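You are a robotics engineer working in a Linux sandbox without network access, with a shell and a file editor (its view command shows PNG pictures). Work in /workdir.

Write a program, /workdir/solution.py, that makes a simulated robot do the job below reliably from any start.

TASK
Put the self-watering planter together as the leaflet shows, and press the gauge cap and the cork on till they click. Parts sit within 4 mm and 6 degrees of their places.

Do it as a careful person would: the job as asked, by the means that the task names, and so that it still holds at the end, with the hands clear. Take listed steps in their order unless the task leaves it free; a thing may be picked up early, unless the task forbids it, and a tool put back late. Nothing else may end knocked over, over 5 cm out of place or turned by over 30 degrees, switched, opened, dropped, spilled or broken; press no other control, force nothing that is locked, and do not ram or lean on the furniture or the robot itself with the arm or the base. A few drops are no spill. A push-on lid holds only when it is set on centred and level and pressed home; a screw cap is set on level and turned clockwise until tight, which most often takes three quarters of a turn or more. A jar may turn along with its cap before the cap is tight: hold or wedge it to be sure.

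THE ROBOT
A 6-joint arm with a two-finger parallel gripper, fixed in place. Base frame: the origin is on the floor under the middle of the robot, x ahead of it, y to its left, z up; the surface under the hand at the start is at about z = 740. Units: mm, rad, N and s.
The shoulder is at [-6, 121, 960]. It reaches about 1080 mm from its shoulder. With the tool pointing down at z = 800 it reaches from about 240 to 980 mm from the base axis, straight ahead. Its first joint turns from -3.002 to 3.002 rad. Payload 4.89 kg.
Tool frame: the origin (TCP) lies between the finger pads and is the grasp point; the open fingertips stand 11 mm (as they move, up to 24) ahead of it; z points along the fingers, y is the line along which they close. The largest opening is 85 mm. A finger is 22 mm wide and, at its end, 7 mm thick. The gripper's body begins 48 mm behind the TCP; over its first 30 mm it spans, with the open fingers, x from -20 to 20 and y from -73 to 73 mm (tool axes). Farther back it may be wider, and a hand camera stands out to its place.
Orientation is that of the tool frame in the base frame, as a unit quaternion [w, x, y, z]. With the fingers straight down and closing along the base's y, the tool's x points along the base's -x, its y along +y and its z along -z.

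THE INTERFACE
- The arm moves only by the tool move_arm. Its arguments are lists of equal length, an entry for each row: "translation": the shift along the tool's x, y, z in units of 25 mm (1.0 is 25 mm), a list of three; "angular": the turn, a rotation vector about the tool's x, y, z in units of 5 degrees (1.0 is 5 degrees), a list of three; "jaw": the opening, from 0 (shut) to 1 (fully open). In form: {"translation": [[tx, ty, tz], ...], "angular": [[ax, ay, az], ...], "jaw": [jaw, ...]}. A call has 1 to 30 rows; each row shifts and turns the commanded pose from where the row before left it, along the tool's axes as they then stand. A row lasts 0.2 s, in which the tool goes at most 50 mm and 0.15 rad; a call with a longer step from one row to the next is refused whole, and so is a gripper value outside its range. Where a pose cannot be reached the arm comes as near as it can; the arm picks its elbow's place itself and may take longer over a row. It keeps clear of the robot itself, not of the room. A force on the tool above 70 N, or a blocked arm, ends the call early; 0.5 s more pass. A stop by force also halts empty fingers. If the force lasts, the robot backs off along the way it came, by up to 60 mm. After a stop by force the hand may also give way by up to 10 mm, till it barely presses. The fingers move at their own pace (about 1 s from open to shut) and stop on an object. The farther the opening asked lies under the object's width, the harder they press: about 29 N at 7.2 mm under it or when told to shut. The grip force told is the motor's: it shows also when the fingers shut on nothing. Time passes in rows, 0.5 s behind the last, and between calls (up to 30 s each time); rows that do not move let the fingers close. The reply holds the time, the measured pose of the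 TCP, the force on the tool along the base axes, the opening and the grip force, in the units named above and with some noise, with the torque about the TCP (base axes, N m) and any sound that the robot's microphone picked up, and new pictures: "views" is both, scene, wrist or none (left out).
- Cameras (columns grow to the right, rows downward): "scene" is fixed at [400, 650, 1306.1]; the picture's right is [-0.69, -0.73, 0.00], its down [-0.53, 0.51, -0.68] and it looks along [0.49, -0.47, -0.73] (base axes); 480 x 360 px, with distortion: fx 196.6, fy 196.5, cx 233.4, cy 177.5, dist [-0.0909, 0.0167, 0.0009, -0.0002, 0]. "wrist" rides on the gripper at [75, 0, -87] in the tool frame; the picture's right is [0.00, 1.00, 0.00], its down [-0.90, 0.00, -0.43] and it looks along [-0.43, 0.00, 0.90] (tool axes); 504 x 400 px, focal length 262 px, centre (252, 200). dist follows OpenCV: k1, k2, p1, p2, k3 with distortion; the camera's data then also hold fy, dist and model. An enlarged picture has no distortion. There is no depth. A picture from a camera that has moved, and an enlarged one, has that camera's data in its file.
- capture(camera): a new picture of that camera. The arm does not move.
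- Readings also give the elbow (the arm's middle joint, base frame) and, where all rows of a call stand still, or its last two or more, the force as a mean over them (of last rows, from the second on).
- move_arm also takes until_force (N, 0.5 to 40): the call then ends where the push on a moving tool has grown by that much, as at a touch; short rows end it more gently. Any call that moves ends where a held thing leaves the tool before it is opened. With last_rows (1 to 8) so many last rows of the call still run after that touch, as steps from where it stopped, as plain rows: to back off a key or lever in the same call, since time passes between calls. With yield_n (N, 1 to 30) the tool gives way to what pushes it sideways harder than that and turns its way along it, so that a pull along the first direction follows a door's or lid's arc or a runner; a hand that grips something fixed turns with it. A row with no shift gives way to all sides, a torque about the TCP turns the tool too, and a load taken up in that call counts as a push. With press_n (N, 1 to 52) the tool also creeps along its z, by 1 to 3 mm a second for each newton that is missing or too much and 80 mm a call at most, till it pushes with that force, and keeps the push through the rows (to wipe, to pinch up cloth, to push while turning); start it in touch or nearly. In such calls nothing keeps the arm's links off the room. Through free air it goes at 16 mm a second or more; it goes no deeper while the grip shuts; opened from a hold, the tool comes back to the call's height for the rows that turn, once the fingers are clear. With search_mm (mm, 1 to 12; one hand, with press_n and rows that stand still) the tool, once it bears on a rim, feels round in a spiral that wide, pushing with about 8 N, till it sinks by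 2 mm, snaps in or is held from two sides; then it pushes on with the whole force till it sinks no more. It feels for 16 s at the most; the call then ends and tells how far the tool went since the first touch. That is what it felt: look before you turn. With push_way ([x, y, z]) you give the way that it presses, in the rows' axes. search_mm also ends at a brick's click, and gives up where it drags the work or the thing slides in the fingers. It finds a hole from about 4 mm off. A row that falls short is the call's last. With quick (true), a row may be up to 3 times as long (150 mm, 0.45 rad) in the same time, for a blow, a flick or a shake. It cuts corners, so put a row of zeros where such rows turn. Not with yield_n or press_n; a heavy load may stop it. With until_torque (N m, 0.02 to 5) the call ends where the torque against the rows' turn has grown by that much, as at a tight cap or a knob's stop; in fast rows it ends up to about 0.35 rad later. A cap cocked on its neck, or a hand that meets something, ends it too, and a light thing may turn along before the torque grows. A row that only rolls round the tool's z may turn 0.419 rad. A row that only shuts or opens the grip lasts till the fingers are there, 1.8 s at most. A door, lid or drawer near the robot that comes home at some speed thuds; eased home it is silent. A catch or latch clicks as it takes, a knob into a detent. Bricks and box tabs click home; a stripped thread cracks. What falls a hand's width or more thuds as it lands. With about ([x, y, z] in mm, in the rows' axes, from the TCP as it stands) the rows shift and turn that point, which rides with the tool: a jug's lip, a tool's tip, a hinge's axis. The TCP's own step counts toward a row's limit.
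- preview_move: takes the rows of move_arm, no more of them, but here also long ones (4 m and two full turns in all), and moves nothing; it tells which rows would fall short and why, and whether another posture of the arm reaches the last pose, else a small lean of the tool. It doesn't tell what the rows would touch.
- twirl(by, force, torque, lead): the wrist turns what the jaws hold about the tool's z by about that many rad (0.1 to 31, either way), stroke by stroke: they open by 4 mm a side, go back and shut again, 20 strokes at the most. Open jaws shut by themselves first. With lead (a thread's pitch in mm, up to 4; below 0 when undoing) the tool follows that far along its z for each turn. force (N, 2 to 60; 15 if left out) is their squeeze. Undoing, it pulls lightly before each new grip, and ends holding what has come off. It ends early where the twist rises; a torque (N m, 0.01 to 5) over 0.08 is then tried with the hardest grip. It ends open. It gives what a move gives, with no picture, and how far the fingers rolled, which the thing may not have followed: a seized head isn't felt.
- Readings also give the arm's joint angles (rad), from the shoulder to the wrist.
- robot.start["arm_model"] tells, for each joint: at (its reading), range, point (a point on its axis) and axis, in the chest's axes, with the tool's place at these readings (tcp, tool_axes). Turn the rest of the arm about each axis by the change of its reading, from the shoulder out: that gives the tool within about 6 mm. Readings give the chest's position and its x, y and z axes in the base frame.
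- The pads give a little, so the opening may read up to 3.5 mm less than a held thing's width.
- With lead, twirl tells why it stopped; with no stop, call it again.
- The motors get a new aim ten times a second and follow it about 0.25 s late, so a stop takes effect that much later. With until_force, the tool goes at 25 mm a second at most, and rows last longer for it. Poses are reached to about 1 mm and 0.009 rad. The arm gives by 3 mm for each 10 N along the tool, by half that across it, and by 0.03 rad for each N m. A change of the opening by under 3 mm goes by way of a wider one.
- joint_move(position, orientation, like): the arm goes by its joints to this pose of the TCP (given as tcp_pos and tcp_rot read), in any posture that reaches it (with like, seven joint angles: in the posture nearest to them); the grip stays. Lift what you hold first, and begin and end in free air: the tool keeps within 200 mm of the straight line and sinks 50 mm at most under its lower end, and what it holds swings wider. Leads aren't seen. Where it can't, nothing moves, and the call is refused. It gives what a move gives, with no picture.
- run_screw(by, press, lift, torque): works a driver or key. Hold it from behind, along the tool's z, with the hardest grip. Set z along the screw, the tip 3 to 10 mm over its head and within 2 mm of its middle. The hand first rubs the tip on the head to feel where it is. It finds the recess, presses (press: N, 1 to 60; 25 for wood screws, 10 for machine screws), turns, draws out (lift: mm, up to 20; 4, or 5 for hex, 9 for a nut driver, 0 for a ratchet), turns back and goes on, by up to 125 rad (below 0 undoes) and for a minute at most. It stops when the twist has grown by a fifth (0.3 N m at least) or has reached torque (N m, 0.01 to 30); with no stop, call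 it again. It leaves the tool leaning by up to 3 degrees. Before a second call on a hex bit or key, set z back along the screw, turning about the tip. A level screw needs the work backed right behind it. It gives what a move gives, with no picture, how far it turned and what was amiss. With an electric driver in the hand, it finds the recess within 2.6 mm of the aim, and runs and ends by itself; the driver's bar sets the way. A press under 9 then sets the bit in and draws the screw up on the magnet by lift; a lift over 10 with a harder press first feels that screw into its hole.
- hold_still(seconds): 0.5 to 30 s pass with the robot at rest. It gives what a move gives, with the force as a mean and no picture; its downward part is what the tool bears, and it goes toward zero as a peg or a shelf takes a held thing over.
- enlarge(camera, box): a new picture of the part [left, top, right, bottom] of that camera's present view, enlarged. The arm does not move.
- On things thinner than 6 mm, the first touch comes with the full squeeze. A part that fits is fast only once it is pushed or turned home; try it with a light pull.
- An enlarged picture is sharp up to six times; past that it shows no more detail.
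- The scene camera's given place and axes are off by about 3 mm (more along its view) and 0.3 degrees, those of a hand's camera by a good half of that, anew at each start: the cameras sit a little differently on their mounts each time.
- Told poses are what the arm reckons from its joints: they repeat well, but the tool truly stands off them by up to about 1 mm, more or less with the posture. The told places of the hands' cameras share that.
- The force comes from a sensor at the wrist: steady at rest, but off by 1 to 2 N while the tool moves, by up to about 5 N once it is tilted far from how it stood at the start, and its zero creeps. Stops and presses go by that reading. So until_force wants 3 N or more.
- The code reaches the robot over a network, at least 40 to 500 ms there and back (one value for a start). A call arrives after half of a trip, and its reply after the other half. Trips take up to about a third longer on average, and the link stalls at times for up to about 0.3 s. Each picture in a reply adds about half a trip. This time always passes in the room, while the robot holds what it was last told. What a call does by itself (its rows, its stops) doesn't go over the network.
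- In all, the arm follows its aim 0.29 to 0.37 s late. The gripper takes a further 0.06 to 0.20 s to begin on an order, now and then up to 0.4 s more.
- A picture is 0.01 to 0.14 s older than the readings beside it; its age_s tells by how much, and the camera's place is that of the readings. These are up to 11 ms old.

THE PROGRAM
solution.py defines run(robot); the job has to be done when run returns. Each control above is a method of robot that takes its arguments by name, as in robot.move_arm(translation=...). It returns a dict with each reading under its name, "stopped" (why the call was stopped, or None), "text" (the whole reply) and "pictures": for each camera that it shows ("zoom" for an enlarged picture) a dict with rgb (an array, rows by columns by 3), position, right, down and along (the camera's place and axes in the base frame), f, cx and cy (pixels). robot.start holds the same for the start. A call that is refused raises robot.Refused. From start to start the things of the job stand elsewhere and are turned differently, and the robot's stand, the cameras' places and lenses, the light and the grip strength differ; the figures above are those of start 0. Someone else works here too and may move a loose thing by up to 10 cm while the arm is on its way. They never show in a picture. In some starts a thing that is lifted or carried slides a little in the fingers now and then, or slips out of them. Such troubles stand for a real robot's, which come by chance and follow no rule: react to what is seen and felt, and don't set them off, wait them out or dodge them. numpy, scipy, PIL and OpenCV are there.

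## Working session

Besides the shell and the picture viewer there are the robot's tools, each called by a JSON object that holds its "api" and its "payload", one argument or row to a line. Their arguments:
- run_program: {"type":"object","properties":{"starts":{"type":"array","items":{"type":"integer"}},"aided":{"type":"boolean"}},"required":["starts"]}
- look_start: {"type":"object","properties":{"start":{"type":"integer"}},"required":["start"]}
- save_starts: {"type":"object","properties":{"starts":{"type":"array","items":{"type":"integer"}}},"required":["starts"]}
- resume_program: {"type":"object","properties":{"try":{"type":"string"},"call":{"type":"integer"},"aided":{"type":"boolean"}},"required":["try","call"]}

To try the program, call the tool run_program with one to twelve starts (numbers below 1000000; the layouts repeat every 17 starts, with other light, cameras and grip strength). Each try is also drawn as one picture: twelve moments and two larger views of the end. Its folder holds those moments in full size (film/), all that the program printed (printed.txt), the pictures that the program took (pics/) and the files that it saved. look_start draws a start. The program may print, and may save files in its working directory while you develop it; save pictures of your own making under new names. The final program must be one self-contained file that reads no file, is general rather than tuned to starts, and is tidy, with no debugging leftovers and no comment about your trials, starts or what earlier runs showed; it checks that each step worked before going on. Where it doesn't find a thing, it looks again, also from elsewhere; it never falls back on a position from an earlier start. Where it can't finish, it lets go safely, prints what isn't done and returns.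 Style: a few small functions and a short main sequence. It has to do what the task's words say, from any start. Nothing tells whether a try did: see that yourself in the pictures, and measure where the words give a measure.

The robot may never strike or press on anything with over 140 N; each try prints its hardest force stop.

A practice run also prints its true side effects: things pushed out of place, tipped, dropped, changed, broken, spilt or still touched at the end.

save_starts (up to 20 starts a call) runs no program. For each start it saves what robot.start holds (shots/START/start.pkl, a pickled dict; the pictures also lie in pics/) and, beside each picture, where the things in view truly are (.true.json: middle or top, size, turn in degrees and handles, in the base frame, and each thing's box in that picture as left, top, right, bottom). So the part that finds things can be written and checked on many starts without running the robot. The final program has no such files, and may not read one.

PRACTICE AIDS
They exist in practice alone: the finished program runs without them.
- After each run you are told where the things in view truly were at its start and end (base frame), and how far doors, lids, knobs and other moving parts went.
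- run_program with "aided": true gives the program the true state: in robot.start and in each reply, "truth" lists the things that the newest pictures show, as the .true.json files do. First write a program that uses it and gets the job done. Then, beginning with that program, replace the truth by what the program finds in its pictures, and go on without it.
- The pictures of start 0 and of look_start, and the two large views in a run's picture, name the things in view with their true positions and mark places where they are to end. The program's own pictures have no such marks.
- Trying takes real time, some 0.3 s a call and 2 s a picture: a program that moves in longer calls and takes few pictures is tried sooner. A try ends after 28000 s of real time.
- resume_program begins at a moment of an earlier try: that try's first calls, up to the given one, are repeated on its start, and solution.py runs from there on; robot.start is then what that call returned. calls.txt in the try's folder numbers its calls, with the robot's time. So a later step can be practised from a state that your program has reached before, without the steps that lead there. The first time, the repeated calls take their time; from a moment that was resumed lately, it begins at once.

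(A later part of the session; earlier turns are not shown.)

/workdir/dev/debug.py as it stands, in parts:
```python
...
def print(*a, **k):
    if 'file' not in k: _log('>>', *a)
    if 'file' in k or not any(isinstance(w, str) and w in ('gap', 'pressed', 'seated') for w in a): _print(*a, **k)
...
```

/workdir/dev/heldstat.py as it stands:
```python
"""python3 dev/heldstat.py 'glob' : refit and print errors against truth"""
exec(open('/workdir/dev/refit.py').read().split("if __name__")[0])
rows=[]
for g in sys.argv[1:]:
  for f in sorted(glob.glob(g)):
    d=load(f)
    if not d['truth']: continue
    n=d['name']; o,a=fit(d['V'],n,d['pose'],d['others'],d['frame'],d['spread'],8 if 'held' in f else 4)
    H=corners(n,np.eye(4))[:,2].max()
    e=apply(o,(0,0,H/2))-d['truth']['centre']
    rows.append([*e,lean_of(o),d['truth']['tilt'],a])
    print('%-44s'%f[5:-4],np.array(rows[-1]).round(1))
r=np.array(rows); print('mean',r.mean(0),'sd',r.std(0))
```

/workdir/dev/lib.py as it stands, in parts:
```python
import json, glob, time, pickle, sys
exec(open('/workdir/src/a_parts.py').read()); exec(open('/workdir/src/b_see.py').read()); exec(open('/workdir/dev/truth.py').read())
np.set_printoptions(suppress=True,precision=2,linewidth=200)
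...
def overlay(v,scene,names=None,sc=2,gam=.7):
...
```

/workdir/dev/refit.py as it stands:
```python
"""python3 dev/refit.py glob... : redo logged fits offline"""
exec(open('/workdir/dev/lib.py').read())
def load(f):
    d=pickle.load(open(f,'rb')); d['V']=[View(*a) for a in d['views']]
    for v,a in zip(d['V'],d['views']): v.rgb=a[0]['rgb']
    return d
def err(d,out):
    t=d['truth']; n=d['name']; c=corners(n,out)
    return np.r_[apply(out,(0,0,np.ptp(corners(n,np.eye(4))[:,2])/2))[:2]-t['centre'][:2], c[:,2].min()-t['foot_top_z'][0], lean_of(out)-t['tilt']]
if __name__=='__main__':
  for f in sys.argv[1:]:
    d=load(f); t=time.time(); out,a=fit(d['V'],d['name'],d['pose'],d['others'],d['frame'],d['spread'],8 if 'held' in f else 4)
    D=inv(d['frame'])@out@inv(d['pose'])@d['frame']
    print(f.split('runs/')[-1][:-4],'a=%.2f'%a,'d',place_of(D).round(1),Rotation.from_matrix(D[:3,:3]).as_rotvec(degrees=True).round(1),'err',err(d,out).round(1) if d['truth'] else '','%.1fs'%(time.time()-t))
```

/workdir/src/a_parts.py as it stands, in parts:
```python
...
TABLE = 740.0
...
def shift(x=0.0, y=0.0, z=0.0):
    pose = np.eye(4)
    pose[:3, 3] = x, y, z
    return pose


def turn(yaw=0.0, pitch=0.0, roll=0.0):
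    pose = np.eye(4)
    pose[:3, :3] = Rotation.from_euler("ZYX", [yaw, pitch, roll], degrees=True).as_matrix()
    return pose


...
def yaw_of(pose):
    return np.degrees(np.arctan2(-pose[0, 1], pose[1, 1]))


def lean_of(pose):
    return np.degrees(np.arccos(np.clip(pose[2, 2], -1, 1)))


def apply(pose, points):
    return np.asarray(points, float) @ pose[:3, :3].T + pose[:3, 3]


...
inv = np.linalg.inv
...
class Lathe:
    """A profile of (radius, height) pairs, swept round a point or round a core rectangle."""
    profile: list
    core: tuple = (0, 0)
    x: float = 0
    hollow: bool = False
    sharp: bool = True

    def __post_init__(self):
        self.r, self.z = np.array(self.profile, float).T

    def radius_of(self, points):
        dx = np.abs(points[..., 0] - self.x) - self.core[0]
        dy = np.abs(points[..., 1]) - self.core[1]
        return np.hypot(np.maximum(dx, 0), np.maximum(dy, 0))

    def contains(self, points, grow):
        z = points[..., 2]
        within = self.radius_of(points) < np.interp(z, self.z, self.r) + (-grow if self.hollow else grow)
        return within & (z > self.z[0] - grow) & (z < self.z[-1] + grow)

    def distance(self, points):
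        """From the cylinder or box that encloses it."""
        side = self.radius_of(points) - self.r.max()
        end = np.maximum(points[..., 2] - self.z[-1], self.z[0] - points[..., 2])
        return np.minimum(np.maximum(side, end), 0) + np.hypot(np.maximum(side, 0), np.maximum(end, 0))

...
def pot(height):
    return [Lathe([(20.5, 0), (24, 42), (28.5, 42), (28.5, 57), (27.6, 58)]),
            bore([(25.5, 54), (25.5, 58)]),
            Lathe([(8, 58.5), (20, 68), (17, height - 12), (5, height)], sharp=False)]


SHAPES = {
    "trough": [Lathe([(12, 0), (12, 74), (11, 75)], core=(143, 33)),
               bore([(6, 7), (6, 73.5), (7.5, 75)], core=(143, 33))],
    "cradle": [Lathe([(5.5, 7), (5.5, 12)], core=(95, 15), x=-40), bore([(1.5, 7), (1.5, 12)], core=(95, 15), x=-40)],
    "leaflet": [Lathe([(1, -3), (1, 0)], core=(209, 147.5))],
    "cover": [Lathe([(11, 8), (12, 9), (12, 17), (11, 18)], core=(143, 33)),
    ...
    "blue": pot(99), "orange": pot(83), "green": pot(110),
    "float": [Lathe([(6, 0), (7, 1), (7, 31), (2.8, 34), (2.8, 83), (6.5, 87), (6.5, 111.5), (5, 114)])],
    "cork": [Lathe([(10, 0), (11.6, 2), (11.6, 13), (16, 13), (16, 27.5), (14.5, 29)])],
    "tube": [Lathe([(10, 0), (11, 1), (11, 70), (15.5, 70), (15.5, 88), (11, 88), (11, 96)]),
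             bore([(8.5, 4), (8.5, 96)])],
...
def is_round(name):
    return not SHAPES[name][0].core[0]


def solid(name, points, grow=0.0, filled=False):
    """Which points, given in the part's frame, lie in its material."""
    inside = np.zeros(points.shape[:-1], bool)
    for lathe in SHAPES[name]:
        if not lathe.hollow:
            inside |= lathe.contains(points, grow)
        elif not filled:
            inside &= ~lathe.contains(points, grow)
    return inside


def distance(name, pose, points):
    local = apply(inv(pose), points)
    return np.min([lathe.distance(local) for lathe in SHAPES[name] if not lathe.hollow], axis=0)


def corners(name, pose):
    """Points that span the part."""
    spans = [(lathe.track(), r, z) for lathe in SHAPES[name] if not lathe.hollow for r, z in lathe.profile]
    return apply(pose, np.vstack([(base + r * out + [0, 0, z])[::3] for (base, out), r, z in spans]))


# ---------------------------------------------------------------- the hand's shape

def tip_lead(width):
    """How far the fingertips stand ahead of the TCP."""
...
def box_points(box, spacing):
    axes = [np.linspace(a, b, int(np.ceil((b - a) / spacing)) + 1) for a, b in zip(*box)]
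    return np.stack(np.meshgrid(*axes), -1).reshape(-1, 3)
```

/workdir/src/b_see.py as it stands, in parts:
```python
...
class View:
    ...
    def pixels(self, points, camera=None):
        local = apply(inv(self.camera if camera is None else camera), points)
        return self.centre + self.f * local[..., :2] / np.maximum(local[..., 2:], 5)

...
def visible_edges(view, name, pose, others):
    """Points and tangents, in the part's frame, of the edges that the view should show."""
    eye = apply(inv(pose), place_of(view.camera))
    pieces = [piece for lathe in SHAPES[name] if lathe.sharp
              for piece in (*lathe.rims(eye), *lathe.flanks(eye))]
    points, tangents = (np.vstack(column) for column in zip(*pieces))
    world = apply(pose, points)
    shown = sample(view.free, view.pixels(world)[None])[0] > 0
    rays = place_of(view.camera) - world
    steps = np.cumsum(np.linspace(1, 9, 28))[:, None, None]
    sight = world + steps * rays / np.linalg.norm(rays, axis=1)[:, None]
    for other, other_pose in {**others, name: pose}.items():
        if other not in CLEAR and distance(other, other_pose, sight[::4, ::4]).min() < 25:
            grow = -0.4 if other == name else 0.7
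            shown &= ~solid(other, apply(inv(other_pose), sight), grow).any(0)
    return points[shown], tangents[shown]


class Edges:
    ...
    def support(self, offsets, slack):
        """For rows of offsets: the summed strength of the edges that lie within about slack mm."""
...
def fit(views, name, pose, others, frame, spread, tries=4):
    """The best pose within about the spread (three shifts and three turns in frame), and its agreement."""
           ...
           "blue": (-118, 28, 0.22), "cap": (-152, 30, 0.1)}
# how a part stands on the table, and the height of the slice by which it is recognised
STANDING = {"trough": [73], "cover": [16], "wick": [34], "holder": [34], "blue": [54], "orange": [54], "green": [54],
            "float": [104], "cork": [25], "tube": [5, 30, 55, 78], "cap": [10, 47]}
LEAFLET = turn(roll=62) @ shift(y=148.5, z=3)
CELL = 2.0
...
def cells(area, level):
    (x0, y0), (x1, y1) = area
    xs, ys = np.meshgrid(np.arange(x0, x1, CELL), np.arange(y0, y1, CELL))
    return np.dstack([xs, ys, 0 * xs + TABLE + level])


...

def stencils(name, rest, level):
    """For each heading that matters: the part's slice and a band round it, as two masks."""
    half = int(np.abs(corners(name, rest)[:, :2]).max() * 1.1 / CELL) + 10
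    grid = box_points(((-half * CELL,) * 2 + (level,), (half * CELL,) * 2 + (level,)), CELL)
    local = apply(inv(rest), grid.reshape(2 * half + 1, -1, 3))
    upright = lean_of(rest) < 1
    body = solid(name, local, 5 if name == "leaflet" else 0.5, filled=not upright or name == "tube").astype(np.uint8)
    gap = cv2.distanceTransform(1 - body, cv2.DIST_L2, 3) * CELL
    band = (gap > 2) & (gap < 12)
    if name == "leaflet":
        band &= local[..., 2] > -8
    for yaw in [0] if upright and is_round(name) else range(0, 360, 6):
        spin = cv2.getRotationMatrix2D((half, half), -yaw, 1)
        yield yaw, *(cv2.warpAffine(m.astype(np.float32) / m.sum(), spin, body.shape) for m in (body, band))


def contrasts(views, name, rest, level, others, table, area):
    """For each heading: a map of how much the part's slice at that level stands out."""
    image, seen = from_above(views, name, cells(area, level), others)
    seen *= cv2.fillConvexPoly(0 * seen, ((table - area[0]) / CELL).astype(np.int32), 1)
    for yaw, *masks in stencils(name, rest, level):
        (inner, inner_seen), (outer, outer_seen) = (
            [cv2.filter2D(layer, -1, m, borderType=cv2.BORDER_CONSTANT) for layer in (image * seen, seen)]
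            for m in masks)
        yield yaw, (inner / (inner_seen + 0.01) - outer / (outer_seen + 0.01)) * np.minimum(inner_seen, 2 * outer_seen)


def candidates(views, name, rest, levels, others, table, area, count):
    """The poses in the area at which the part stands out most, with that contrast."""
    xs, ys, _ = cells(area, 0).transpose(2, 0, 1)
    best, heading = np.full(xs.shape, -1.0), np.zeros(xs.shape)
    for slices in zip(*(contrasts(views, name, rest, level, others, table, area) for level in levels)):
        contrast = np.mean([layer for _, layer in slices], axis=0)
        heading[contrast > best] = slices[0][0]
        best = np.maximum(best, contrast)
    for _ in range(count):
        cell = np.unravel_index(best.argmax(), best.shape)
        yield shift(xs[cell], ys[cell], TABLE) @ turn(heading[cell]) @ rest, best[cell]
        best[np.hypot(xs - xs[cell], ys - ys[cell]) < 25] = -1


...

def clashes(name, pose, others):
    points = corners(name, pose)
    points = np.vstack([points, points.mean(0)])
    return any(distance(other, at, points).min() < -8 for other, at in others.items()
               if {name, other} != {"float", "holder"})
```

View /tmp/m.png

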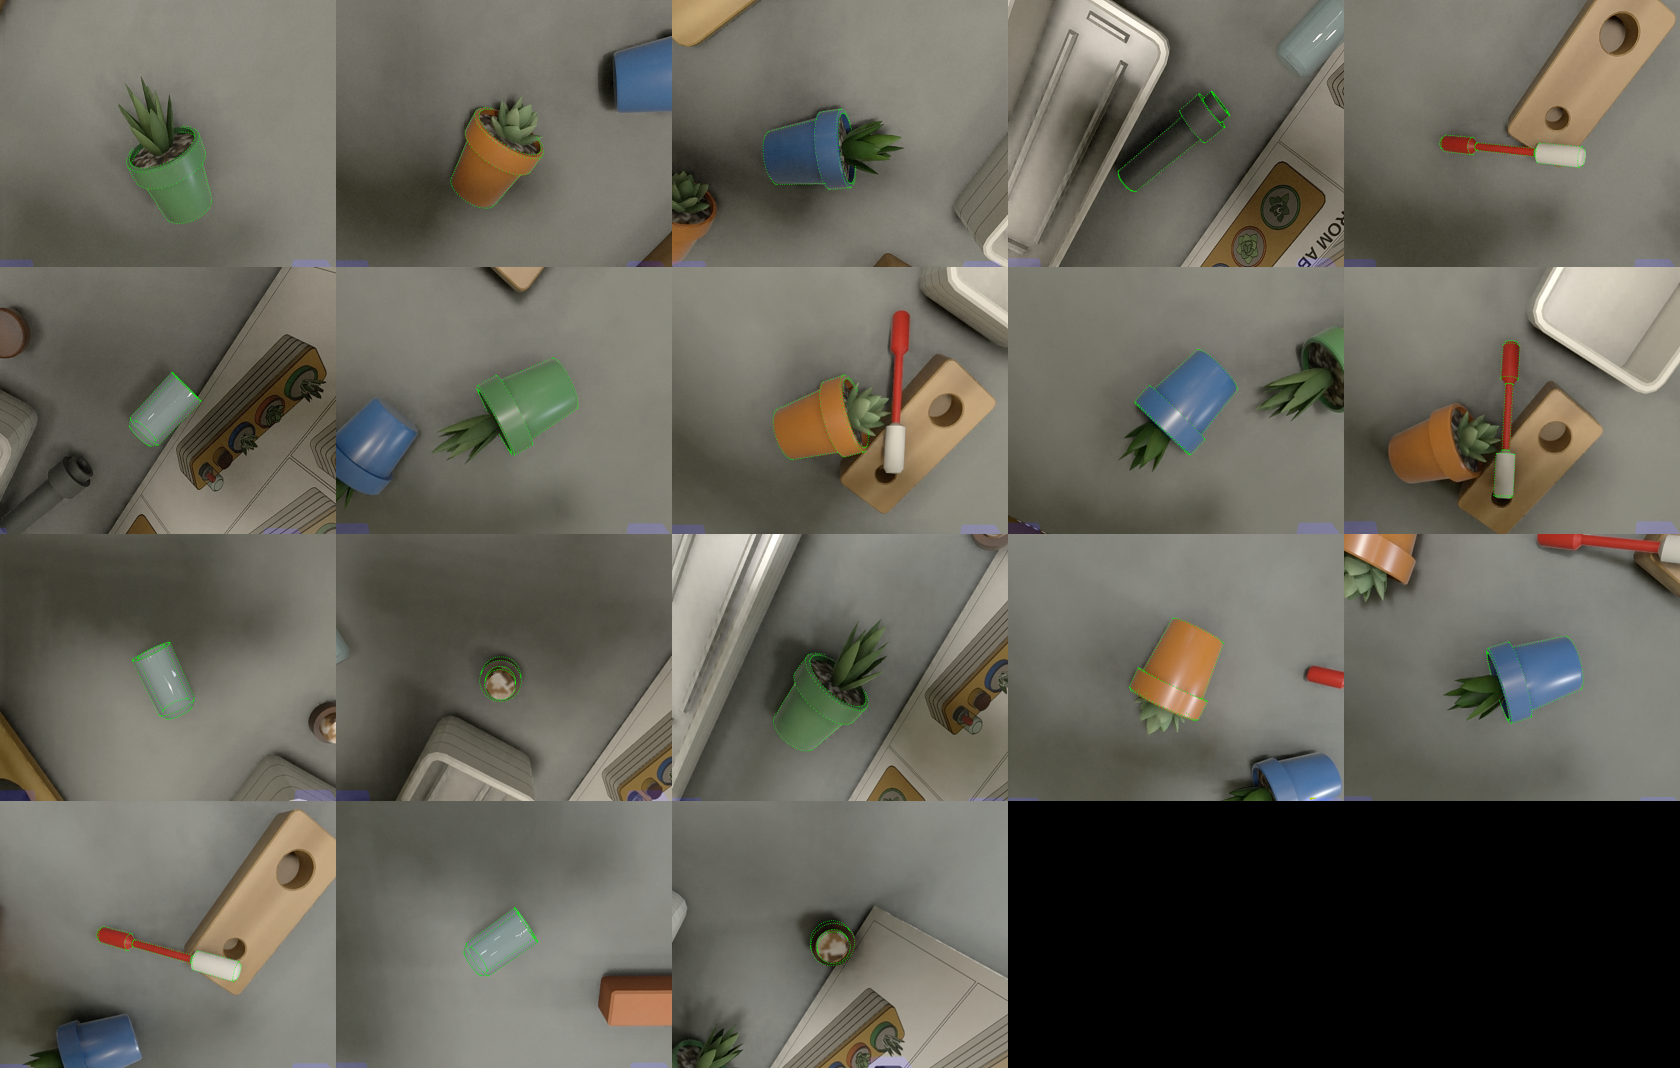

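```bash
cd /workdir
cat > /tmp/t5.py <<'EOF'
exec(open('/workdir/dev/refit.py').read().split("if __name__")[0])
ims=[]
for n in ('float','cork'):
  for k in ('track','held','place'):
    d=load(glob.glob(f'runs/015_start3/f*{k}_{n}.pkl')[0]); v=d['V'][0]
    P=d['out']
    if k=='place':
        t=d['truth']; P=shift(*P[:2,3],t['foot_top_z'][0]); P[:2,3]=t['centre'][:2]
    im=overlay(v,{**d['others'],n:P},[n],sc=2,gam=.55)
    px=v.pixels(corners(n,P))*2; c=(px.min(0)+px.max(0))/2; h=max(np.ptp(px,axis=0).max()/2+20,150)
    im=cv2.warpAffine(im,np.array([[250/h,0,250-c[0]*250/h],[0,250/h,250-c[1]*250/h]]),(500,500)); ims.append(im)
cv2.imwrite('/tmp/m.png',np.vstack([np.hstack(ims[:3]),np.hstack(ims[3:])]))
EOF
OMP_NUM_THREADS=1 python3 /tmp/t5.py;  OMP_NUM_THREADS=1 python3 dev/heldstat.py 'runs/01[1-5]*/f*_float.pkl' | tail -1; grep -h "truth cork" runs/01[145]*/log.txt | grep "84[56].0\] " | tail -5 | cut -c1-150
```

```text
mean [0.04 0.35 0.9  0.51 0.08 0.73] sd [0.33 0.49 1.2  0.66 0.28 0.03]
[166 374s]    truth cork [670.0, 166.0, 851.0] -> [670.0, 166.0, 845.0] 146.0 0 [831.0, 860.0]
[163 357s]    truth cork [720.0, 116.0, 851.0] -> [720.0, 117.0, 845.0] -24.0 0 [831.0, 860.0]
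[164 367s]    truth cork [770.0, 216.0, 850.0] -> [770.0, 216.0, 845.0] -130.0 0 [831.0, 860.0]
[160 358s]    truth cork [720.0, 167.0, 851.0] -> [720.0, 167.0, 846.0] -173.0 1 [831.0, 860.0]
```

View /tmp/m.png

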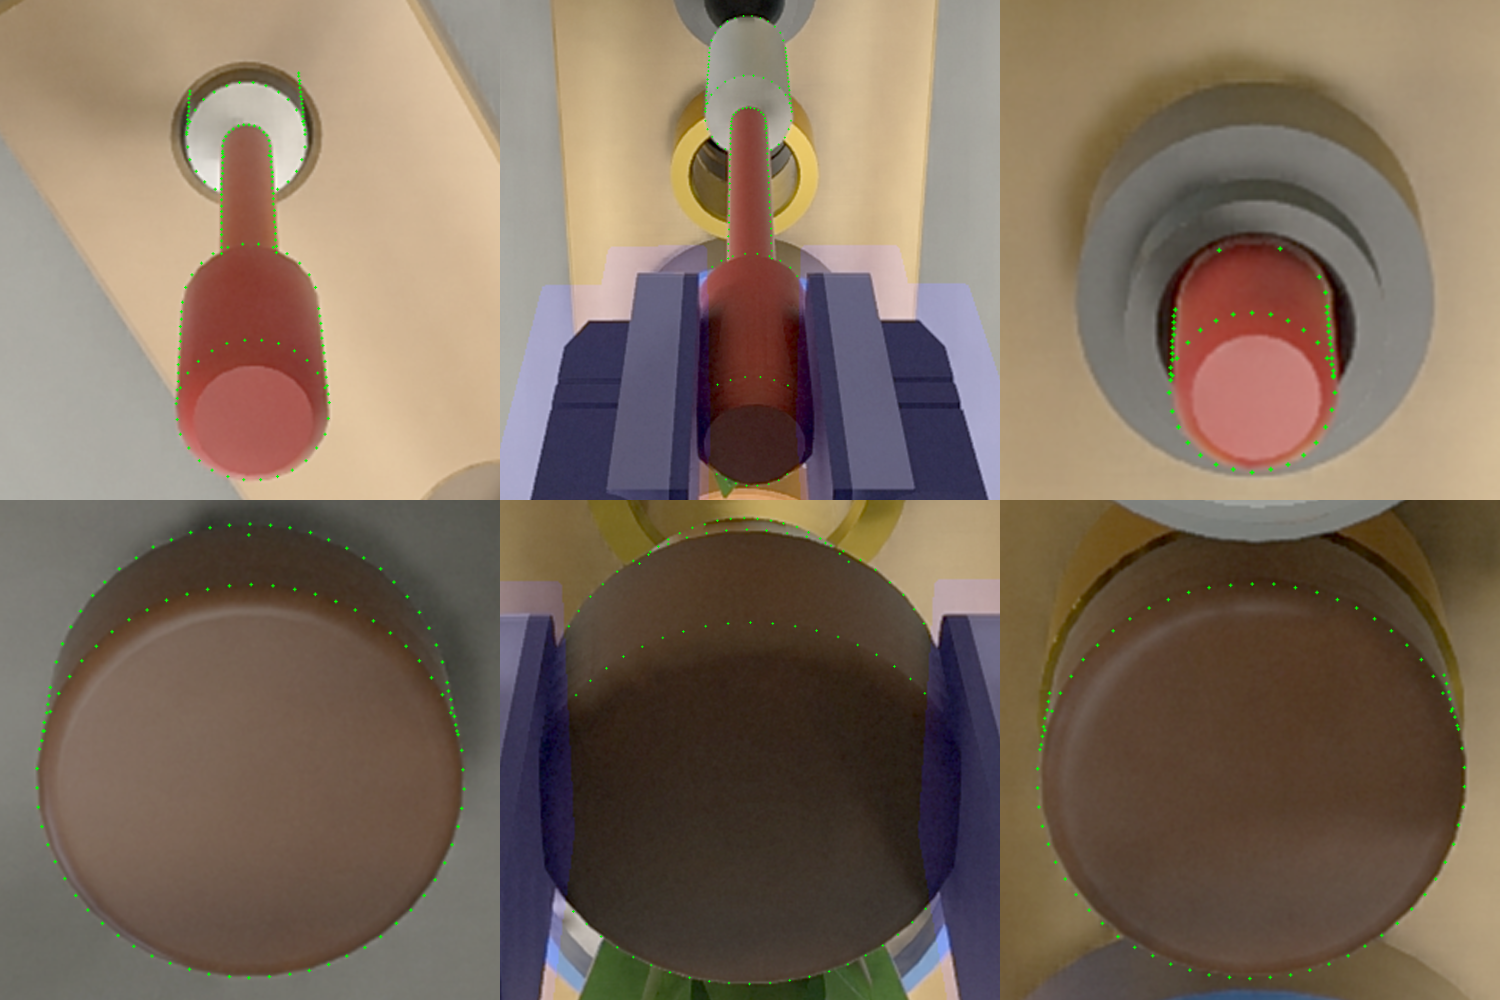

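```bash
cd /workdir && cp -r src /tmp/src_v2 && python3 - <<'EOF'
p='/workdir/src/a_parts.py'; s=open(p).read()
s=s.replace('''    "float": [Lathe([(6, 0), (7, 1), (7, 31), (2.8, 34), (2.8, 83), (6.5, 87), (6.5, 111.5), (5, 114)])],
    "cork": [Lathe([(10, 0), (11.6, 2), (11.6, 13), (16, 13), (16, 27.5), (14.5, 29)])],
''','''    "float": [Lathe([(6, 0), (7, 1), (7, 31), (2.8, 34)], tinted=False),
              Lathe([(2.8, 34), (2.8, 83), (6.5, 87), (6.5, 110.5), (5.9, 112.4), (5, 114)])],
    "cork": [Lathe([(10, 0), (11.6, 2), (11.6, 14), (16, 14), (16, 26), (15.4, 27.9), (14.5, 29)])],
''')
s=s.replace('''    sharp: bool = True
''','''    sharp: bool = True    # its edges are where the profile says
    tinted: bool = True   # it has the colour that the part is known by
''')
s=s.replace("(5, height)], sharp=False)]","(5, height)], sharp=False, tinted=False)]")
a=s.index("def solid("); b=s.index("def distance(name")
s=s[:a]+'''def solid(lathes, points, grow):
    """Which points, given in the shape's frame, lie in its material."""
    inside = np.zeros(points.shape[:-1], bool)
    for lathe in lathes:
        within = lathe.contains(points, grow)
        inside = inside & ~within if lathe.hollow else inside | within
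    return inside


'''+s[b:]
s=s.replace('''

# ---------------------------------------------------------------- the hand's shape''','''

def resting(name, lean):
    """The part's pose on a level surface through the origin, when it leans by that much."""
    if lean == 0:
        return shift(z=6 if name == "float" else 0)
    return shift(z=-corners(name, turn(pitch=lean))[:, 2].min()) @ turn(pitch=lean)


# ---------------------------------------------------------------- the hand's shape''')
open(p,'w').write(s)

p='/workdir/src/b_see.py'; s=open(p).read()
s=s.replace("~solid(other, apply","~solid(SHAPES[other], apply")
a=s.index("# how a part stands on the table"); b=s.index("LEAFLET =")
s=s[:a]+'''# where along its axis a part is sliced to recognise it
MARKS = {"trough": [73], "leaflet": [0], "cover": [16], "wick": [34], "holder": [34], "blue": [54], "orange": [54],
         "green": [54], "float": [98], "cork": [25], "tube": [5, 30, 55, 78], "cap": [10, 47]}
'''+s[b:]
a=s.index("def stencils("); b=s.index("def contrasts(")
s=s[:a]+'''def stencils(name, rest, level):
    """For each heading that matters: the part's slice and a band round it, as two masks."""
    half = int(np.abs(corners(name, rest)[:, :2]).max() * 1.1 / CELL) + 10
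    grid = box_points(((-half * CELL,) * 2 + (level,), (half * CELL,) * 2 + (level,)), CELL)
    local = apply(inv(rest), grid.reshape(2 * half + 1, -1, 3))
    holes_show = lean_of(rest) < 1 and name != "tube"
    lathes = [lathe for lathe in SHAPES[name] if lathe.tinted and (holes_show or not lathe.hollow)]
    body = solid(lathes, local, 5 if name == "leaflet" else 0.5).astype(np.uint8)
    gap = cv2.distanceTransform(1 - body, cv2.DIST_L2, 3) * CELL
    band = (gap > 2) & (gap < 12)
    if name == "leaflet":
        band &= local[..., 2] > -8
    for yaw in range(0, 360, 6) if has_heading(name, rest) else [0]:
        spin = cv2.getRotationMatrix2D((half, half), -yaw, 1)
        yield yaw, *(cv2.warpAffine(m.astype(np.float32) / m.sum(), spin, body.shape) for m in (body, band))


'''+s[b:]
a=s.index("def candidates("); b=s.index("def clashes(")
s=s[:a]+'''def candidates(views, name, rest, others, table, area):
    """A few poses in the area for each sector of headings, with the contrast that the part would have there."""
    xs, ys, _ = cells(area, 0).transpose(2, 0, 1)
    levels = [8] if name == "leaflet" else [apply(rest, (0, 0, mark))[2] for mark in MARKS[name]]
    headings = zip(*(contrasts(views, name, rest, level, others, table, area) for level in levels))
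    while sector := list(islice(headings, 5)):
        layers = np.array([np.mean([layer for _, layer in slices], axis=0) for slices in sector])
        for _ in range(4):
            k, *cell = np.unravel_index(layers.argmax(), layers.shape)
            x, y = xs[tuple(cell)], ys[tuple(cell)]
            yield layers.max(), shift(x, y, TABLE) @ turn(sector[k][0][0]) @ rest
            layers[:, np.hypot(xs - x, ys - y) < 25] = -1


def recognise(views, name, rests, others, table, area):
    """The pose of a part that rests in one of these ways somewhere in the area, or None."""
    options = [option for rest in rests for option in candidates(views, name, rest, others, table, area)]
    score, found = 0, None
    for contrast, pose in sorted(options, key=lambda option: -option[0])[:40]:
        if contrast > max(0.12, 1.25 * score) and not clashes(name, pose, others):
            pose, share = fit(views, name, pose, others, *leeway(name, pose, 14), 1)
            score, found = max((score, found), (share * contrast, pose), key=lambda result: result[0])
    return found


def leeway(name, pose, reach):
    """A frame and a spread for fitting a part that may have moved on its support."""
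    frame = shift(*corners(name, pose).mean(0)) @ turn(yaw_of(pose))
    if is_round(name) and has_heading(name, pose):
        return frame, (reach, reach, 2, 0, 5, 1.3 * reach)
    return frame, (reach, reach, 0, 0, 0, 0 if is_round(name) else reach / 3)


'''+s[b:]
s=s.replace('''def stencils(''','''def has_heading(name, pose):
    return not is_round(name) or 15 < lean_of(pose) < 165


def stencils(''')
open(p,'w').write(s)
EOF
sed -i 's/^LEAFLET = .*/LEAFLET = turn(roll=62) @ shift(y=148.5, z=3)/' src/b_see.py
OMP_NUM_THREADS=1 python3 dev/heldstat.py 'runs/01[1-5]*/f*_float.pkl' | tail -8;  OMP_NUM_THREADS=1 python3 dev/heldstat.py 'runs/01[1-5]*/f*_cork.pkl' | tail -8; ls dev; cat dev/truth.py | head -8 | cut -c1-250; ls runs/006_start0/pics
```

```text
014_start1/f051_place_float                  [ 0.  -0.2  1.9  0.3  0.   0.8]
015_start0/f047_track_float                  [0.2 0.4 0.  0.  0.  0.8]
015_start0/f049_measure_held_float           [-0.1  0.6 -1.2  0.1  0.   0.8]
015_start0/f050_place_float                  [-0.2 -0.7  2.5  0.4  0.   0.8]
015_start3/f046_track_float                  [0.4 0.7 0.  0.  0.  0.8]
015_start3/f048_measure_held_float           [ 0.4 -0.6  1.9  0.8  0.   0.8]
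015_start3/f049_place_float                  [-0.3 -1.1  3.8  0.2  0.   0.9]
mean [ 0.03 -0.    1.52  0.32  0.08  0.79] sd [0.34 0.7  1.68 0.33 0.28 0.06]
014_start1/f059_place_cork                   [-0.3 -0.4  1.2  0.6  0.   0.8]
015_start0/f055_track_cork                   [ 0.3  0.1 -0.5  0.   0.   0.7]
015_start0/f057_measure_held_cork            [ 0.9  0.2 -0.5  0.8  0.   0.7]
015_start0/f058_place_cork                   [ 0.5 -0.3  1.4  0.5  0.   0.6]
015_start3/f054_track_cork                   [-0.3  0.  -0.5  0.   0.   0.8]
015_start3/f056_measure_held_cork            [-0.5  0.4  0.8  4.8  0.   0.8]
015_start3/f057_place_cork                   [-0.2 -0.5  0.5  1.3  1.   0.8]
mean [0.07 0.34 0.33 1.54 0.08 0.78] sd [0.5  0.61 0.75 1.93 0.28 0.08]
base.py
build.py
debug.py
drop.py
exp1.py
heldstat.py
leaf.png
lib.py
m1.png
m2.png
meas.py
mont.py
refit.py
s_a.png
s_b.png
sum.py
truth.py
v1.py
import json, glob, numpy as np
LEAF={0:(1034,422,-86),1:(971,382,-90),2:(899,234,-88),3:(951,339,-104),4:(938,265,-95),5:(1032,420,-89),6:(879,317,-80),7:(939,205,-91),8:(911,434,-90),9:(960,379,-88),10:(1044,218,-87),11:(968,417,-90),12:(1033,414,-88),13:(969,363,-93),14:(1070,36
TRO={0:(770,300),1:(720,200),2:(670,150),3:(720,250),4:(670,250),5:(770,300),6:(670,150),7:(670,200),8:(670,300),9:(770,250),10:(770,200),11:(720,300),12:(770,300),13:(720,250),14:(820,200),15:(720,200),16:(670,200)}
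SHORT={'clay wick':'wick','bamboo cover':'cover','green potted succulent':'green','orange potted succulent':'orange','blue potted succulent':'blue','gauge tube':'tube','red float':'float','gauge cap':'cap','filler cork':'cork','ceramic trough':'troug
def truth(s):
    s%=17
    T={SHORT[t['name']]:(t['centre'][0],t['centre'][1],t['yaw']) for t in json.load(open(f'/workdir/shots/{s}/pics/000_scene.true.json'))['things']}
    T['leaflet']=LEAF[s]; T['trough']=(*TRO[s],-90)
000_scene.json
000_scene.png
000_wrist.json
000_wrist.png
002_wrist.json
002_wrist.png
003_wrist.json
003_wrist.png
005_wrist.json
005_wrist.png
006_wrist.json
006_wrist.png
008_wrist.json
008_wrist.png
009_wrist.json
009_wrist.png
011_wrist.json
011_wrist.png
012_wrist.json
012_wrist.png
014_zoom.json
014_zoom.png
```

```bash
cd /workdir && cat > /tmp/t6.py <<'EOF'
exec(open('/workdir/dev/refit.py').read().split("if __name__")[0])
def test(n,tag):
  print(tag)
  for k in ('held','place'):
    rows=[]
    for f in sorted(glob.glob(f'runs/01[1-5]*/f*{k}_{n}.pkl')):
        d=load(f); o,a=fit(d['V'],n,d['pose'],d['others'],d['frame'],d['spread'],8)
        H=corners(n,np.eye(4))[:,2].max(); rows.append([*(apply(o,(0,0,H/2))-d['truth']['centre'])[2:],lean_of(o),a])
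    print('  ',k,np.array(rows).T.round(1).tolist())
base=[(10, 0), (11.6, 2), (11.6, 14), (16, 14)]
for top in ([(16,27.5),(14.5,29)],[(16, 26), (15.4, 27.9), (14.5, 29)],[(16,26),(15.4,27.9),(14.5,28.9),(14.5,29)],[(16,26),(15.4,27.9),(14,28.9),(14,29)]):
    SHAPES['cork']=[Lathe(base+top)]; test('cork',top)
base=[(2.8, 34), (2.8, 83)]
for top in ([(6.5,87),(6.5,110.5),(5.9,112.4),(5,113.9),(5,114)],[(6.6,87),(6.6,110.5),(6,112.4),(5,114)],[(6.5,87),(6.5,111.3),(6.1,112.6),(5,114)]):
    SHAPES['float'][1]=Lathe(base+top); test('float',top)
EOF
OMP_NUM_THREADS=1 python3 /tmp/t6.py
```

```text
[(16, 27.5), (14.5, 29)]
   held [[0.3, -0.0, -0.3, 0.2], [1.7, 2.9, 0.3, 1.4], [0.7, 0.7, 0.6, 0.7]]
   place [[-0.8, -2.4, 0.1, -1.2], [0.3, 2.6, 0.9, 1.1], [0.9, 0.8, 0.7, 0.8]]
[(16, 26), (15.4, 27.9), (14.5, 29)]
   held [[1.1, 0.5, -0.5, 0.8], [3.8, 5.6, 0.8, 4.8], [0.8, 0.8, 0.7, 0.8]]
   place [[0.8, 1.2, 1.4, 0.5], [1.9, 0.6, 0.5, 1.1], [0.9, 0.8, 0.6, 0.8]]
[(16, 26), (15.4, 27.9), (14.5, 28.9), (14.5, 29)]
   held [[1.3, 1.6, -0.4, 0.9], [2.4, 4.5, 0.8, 5.0], [0.7, 0.7, 0.6, 0.7]]
   place [[-0.4, -0.1, 0.1, -0.7], [0.5, 1.2, 3.2, 0.8], [0.8, 0.7, 0.7, 0.7]]
[(16, 26), (15.4, 27.9), (14, 28.9), (14, 29)]
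   held [[2.5, 3.1, -0.3, 2.1], [2.7, 5.5, 2.5, 2.6], [0.6, 0.6, 0.6, 0.6]]
   place [[3.0, 1.3, 4.6, 2.5], [3.1, 1.2, 1.8, 3.7], [0.8, 0.7, 0.6, 0.8]]
[(6.5, 87), (6.5, 110.5), (5.9, 112.4), (5, 113.9), (5, 114)]
   held [[0.5, 0.7, -1.3, 0.4], [0.2, 0.6, 0.1, 0.2], [0.7, 0.7, 0.7, 0.8]]
   place [[1.7, 1.0, 0.5, 1.4], [0.3, 0.4, 0.5, 0.3], [0.9, 0.9, 0.9, 0.9]]
[(6.6, 87), (6.6, 110.5), (6, 112.4), (5, 114)]
   held [[1.5, 3.0, 0.5, 1.4], [0.7, 0.9, 0.6, 0.6], [0.8, 0.8, 0.8, 0.8]]
   place [[0.8, -0.4, -0.4, 0.5], [0.2, 0.1, 0.9, 0.3], [0.8, 0.8, 0.8, 0.9]]
[(6.5, 87), (6.5, 111.3), (6.1, 112.6), (5, 114)]
   held [[1.2, 3.1, -1.2, 1.7], [0.6, 1.1, 0.1, 0.8], [0.8, 0.8, 0.8, 0.8]]
   place [[3.8, 1.3, 1.1, 3.1], [0.6, 0.2, 1.4, 0.4], [0.9, 0.8, 0.8, 0.9]]
```

```bash
cd /workdir && cat > /tmp/t6.py <<'EOF'
exec(open('/workdir/dev/refit.py').read().split("if __name__")[0])
n='cork'
ds=[load(f) for f in sorted(glob.glob(f'runs/01[1-5]*/f*held_{n}.pkl'))]
for hb in (13,14):
 for r0,h in ((10,2),(11,1),(9.5,3),(10.5,3)):
  for top in ([(16, 26), (15.4, 27.9), (14.5, 29)],[(16, 27), (15.6, 28.2), (15, 29)]):
    SHAPES['cork']=[Lathe([(r0,0),(11.8,h),(11.8,hb),(16,hb)]+top)]
    rows=[]
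    for d in ds:
        o,a=fit(d['V'],n,d['pose'],d['others'],d['frame'],d['spread'],4)
        D=inv(d['frame'])@o@inv(d['pose'])@d['frame']
        rows.append([D[0,3],D[2,3],Rotation.from_matrix(D[:3,:3]).as_rotvec(degrees=True)[1],a*10])
    print(hb,r0,h,top[0],np.array(rows).T.round(1).tolist())
EOF
OMP_NUM_THREADS=1 python3 /tmp/t6.py
```

```text
13 10 2 (16, 26) [[-0.2, -0.2, -1.6, -0.3], [-0.4, -0.4, 1.6, 0.3], [-1.7, -2.0, -0.1, -1.7], [8.0, 8.3, 6.8, 7.9]]
13 10 2 (16, 27) [[-0.7, -0.8, -2.1, -0.9], [0.8, 0.8, 2.4, 1.4], [-1.8, -1.9, 0.2, -1.7], [7.8, 8.1, 6.9, 7.8]]
13 11 1 (16, 26) [[-0.2, 0.2, -1.9, -0.4], [-0.3, -0.5, 2.0, 0.6], [-3.6, -4.7, -0.8, -6.2], [7.9, 8.1, 6.8, 7.9]]
13 11 1 (16, 27) [[-0.7, -0.3, -2.3, -1.0], [0.8, 0.6, 2.9, 1.6], [-3.8, -4.8, -0.6, -3.8], [7.8, 8.1, 6.9, 7.3]]
13 9.5 3 (16, 26) [[-0.2, -0.1, -0.4, -0.2], [-0.5, -0.6, -0.5, -0.1], [0.5, 0.3, 3.4, 0.6], [7.9, 8.3, 6.8, 8.0]]
13 9.5 3 (16, 27) [[-0.7, -0.8, -1.3, -0.8], [0.6, 0.6, 1.2, 1.1], [0.5, 0.3, 2.3, 0.6], [7.8, 8.2, 6.5, 7.9]]
13 10.5 3 (16, 26) [[-0.2, -0.2, -1.4, -0.2], [-0.5, -0.6, 1.2, 0.0], [-0.0, -0.3, 0.5, -0.3], [7.9, 8.2, 7.5, 8.0]]
13 10.5 3 (16, 27) [[-0.7, -0.6, -1.9, -0.8], [0.6, 0.5, 2.2, 1.2], [-0.1, -0.6, 0.6, -0.4], [7.7, 8.1, 7.6, 7.9]]
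14 10 2 (16, 26) [[0.7, 0.7, -0.6, 0.6], [-1.1, -1.1, 0.8, -0.6], [-3.6, -3.8, -2.2, -3.7], [8.2, 7.7, 6.9, 7.6]]
14 10 2 (16, 27) [[0.1, 0.5, -1.0, -0.0], [0.0, -0.3, 1.7, 0.6], [-3.7, -4.7, -1.8, -3.7], [7.8, 8.1, 6.8, 7.7]]
14 11 1 (16, 26) [[0.6, 0.9, -1.4, 0.4], [-1.0, -1.2, 2.1, -0.3], [-5.2, -6.1, -4.3, -5.4], [7.6, 7.6, 6.6, 7.7]]
14 11 1 (16, 27) [[0.1, 0.1, -1.7, -0.1], [0.1, 0.1, 2.9, 0.8], [-5.3, -5.6, -3.9, -5.5], [7.6, 7.6, 6.8, 7.6]]
14 9.5 3 (16, 26) [[0.7, 0.7, 0.3, 0.7], [-1.3, -1.4, -0.8, -0.8], [-1.7, -1.9, 0.6, -1.7], [8.2, 7.8, 6.9, 7.9]]
14 9.5 3 (16, 27) [[0.2, 0.4, -0.1, 0.1], [-0.2, -0.4, 0.2, 0.4], [-1.7, -2.5, 0.8, -1.7], [8.0, 8.2, 6.9, 8.0]]
14 10.5 3 (16, 26) [[0.7, 0.6, -0.6, 0.7], [-1.3, -1.1, 0.8, -0.8], [-1.8, -3.8, -2.2, -2.1], [8.2, 7.6, 7.5, 8.1]]
14 10.5 3 (16, 27) [[0.2, 0.4, -1.1, 0.1], [-0.2, -0.4, 1.7, 0.4], [-1.8, -2.7, -2.0, -2.1], [8.0, 8.2, 7.4, 8.0]]
```

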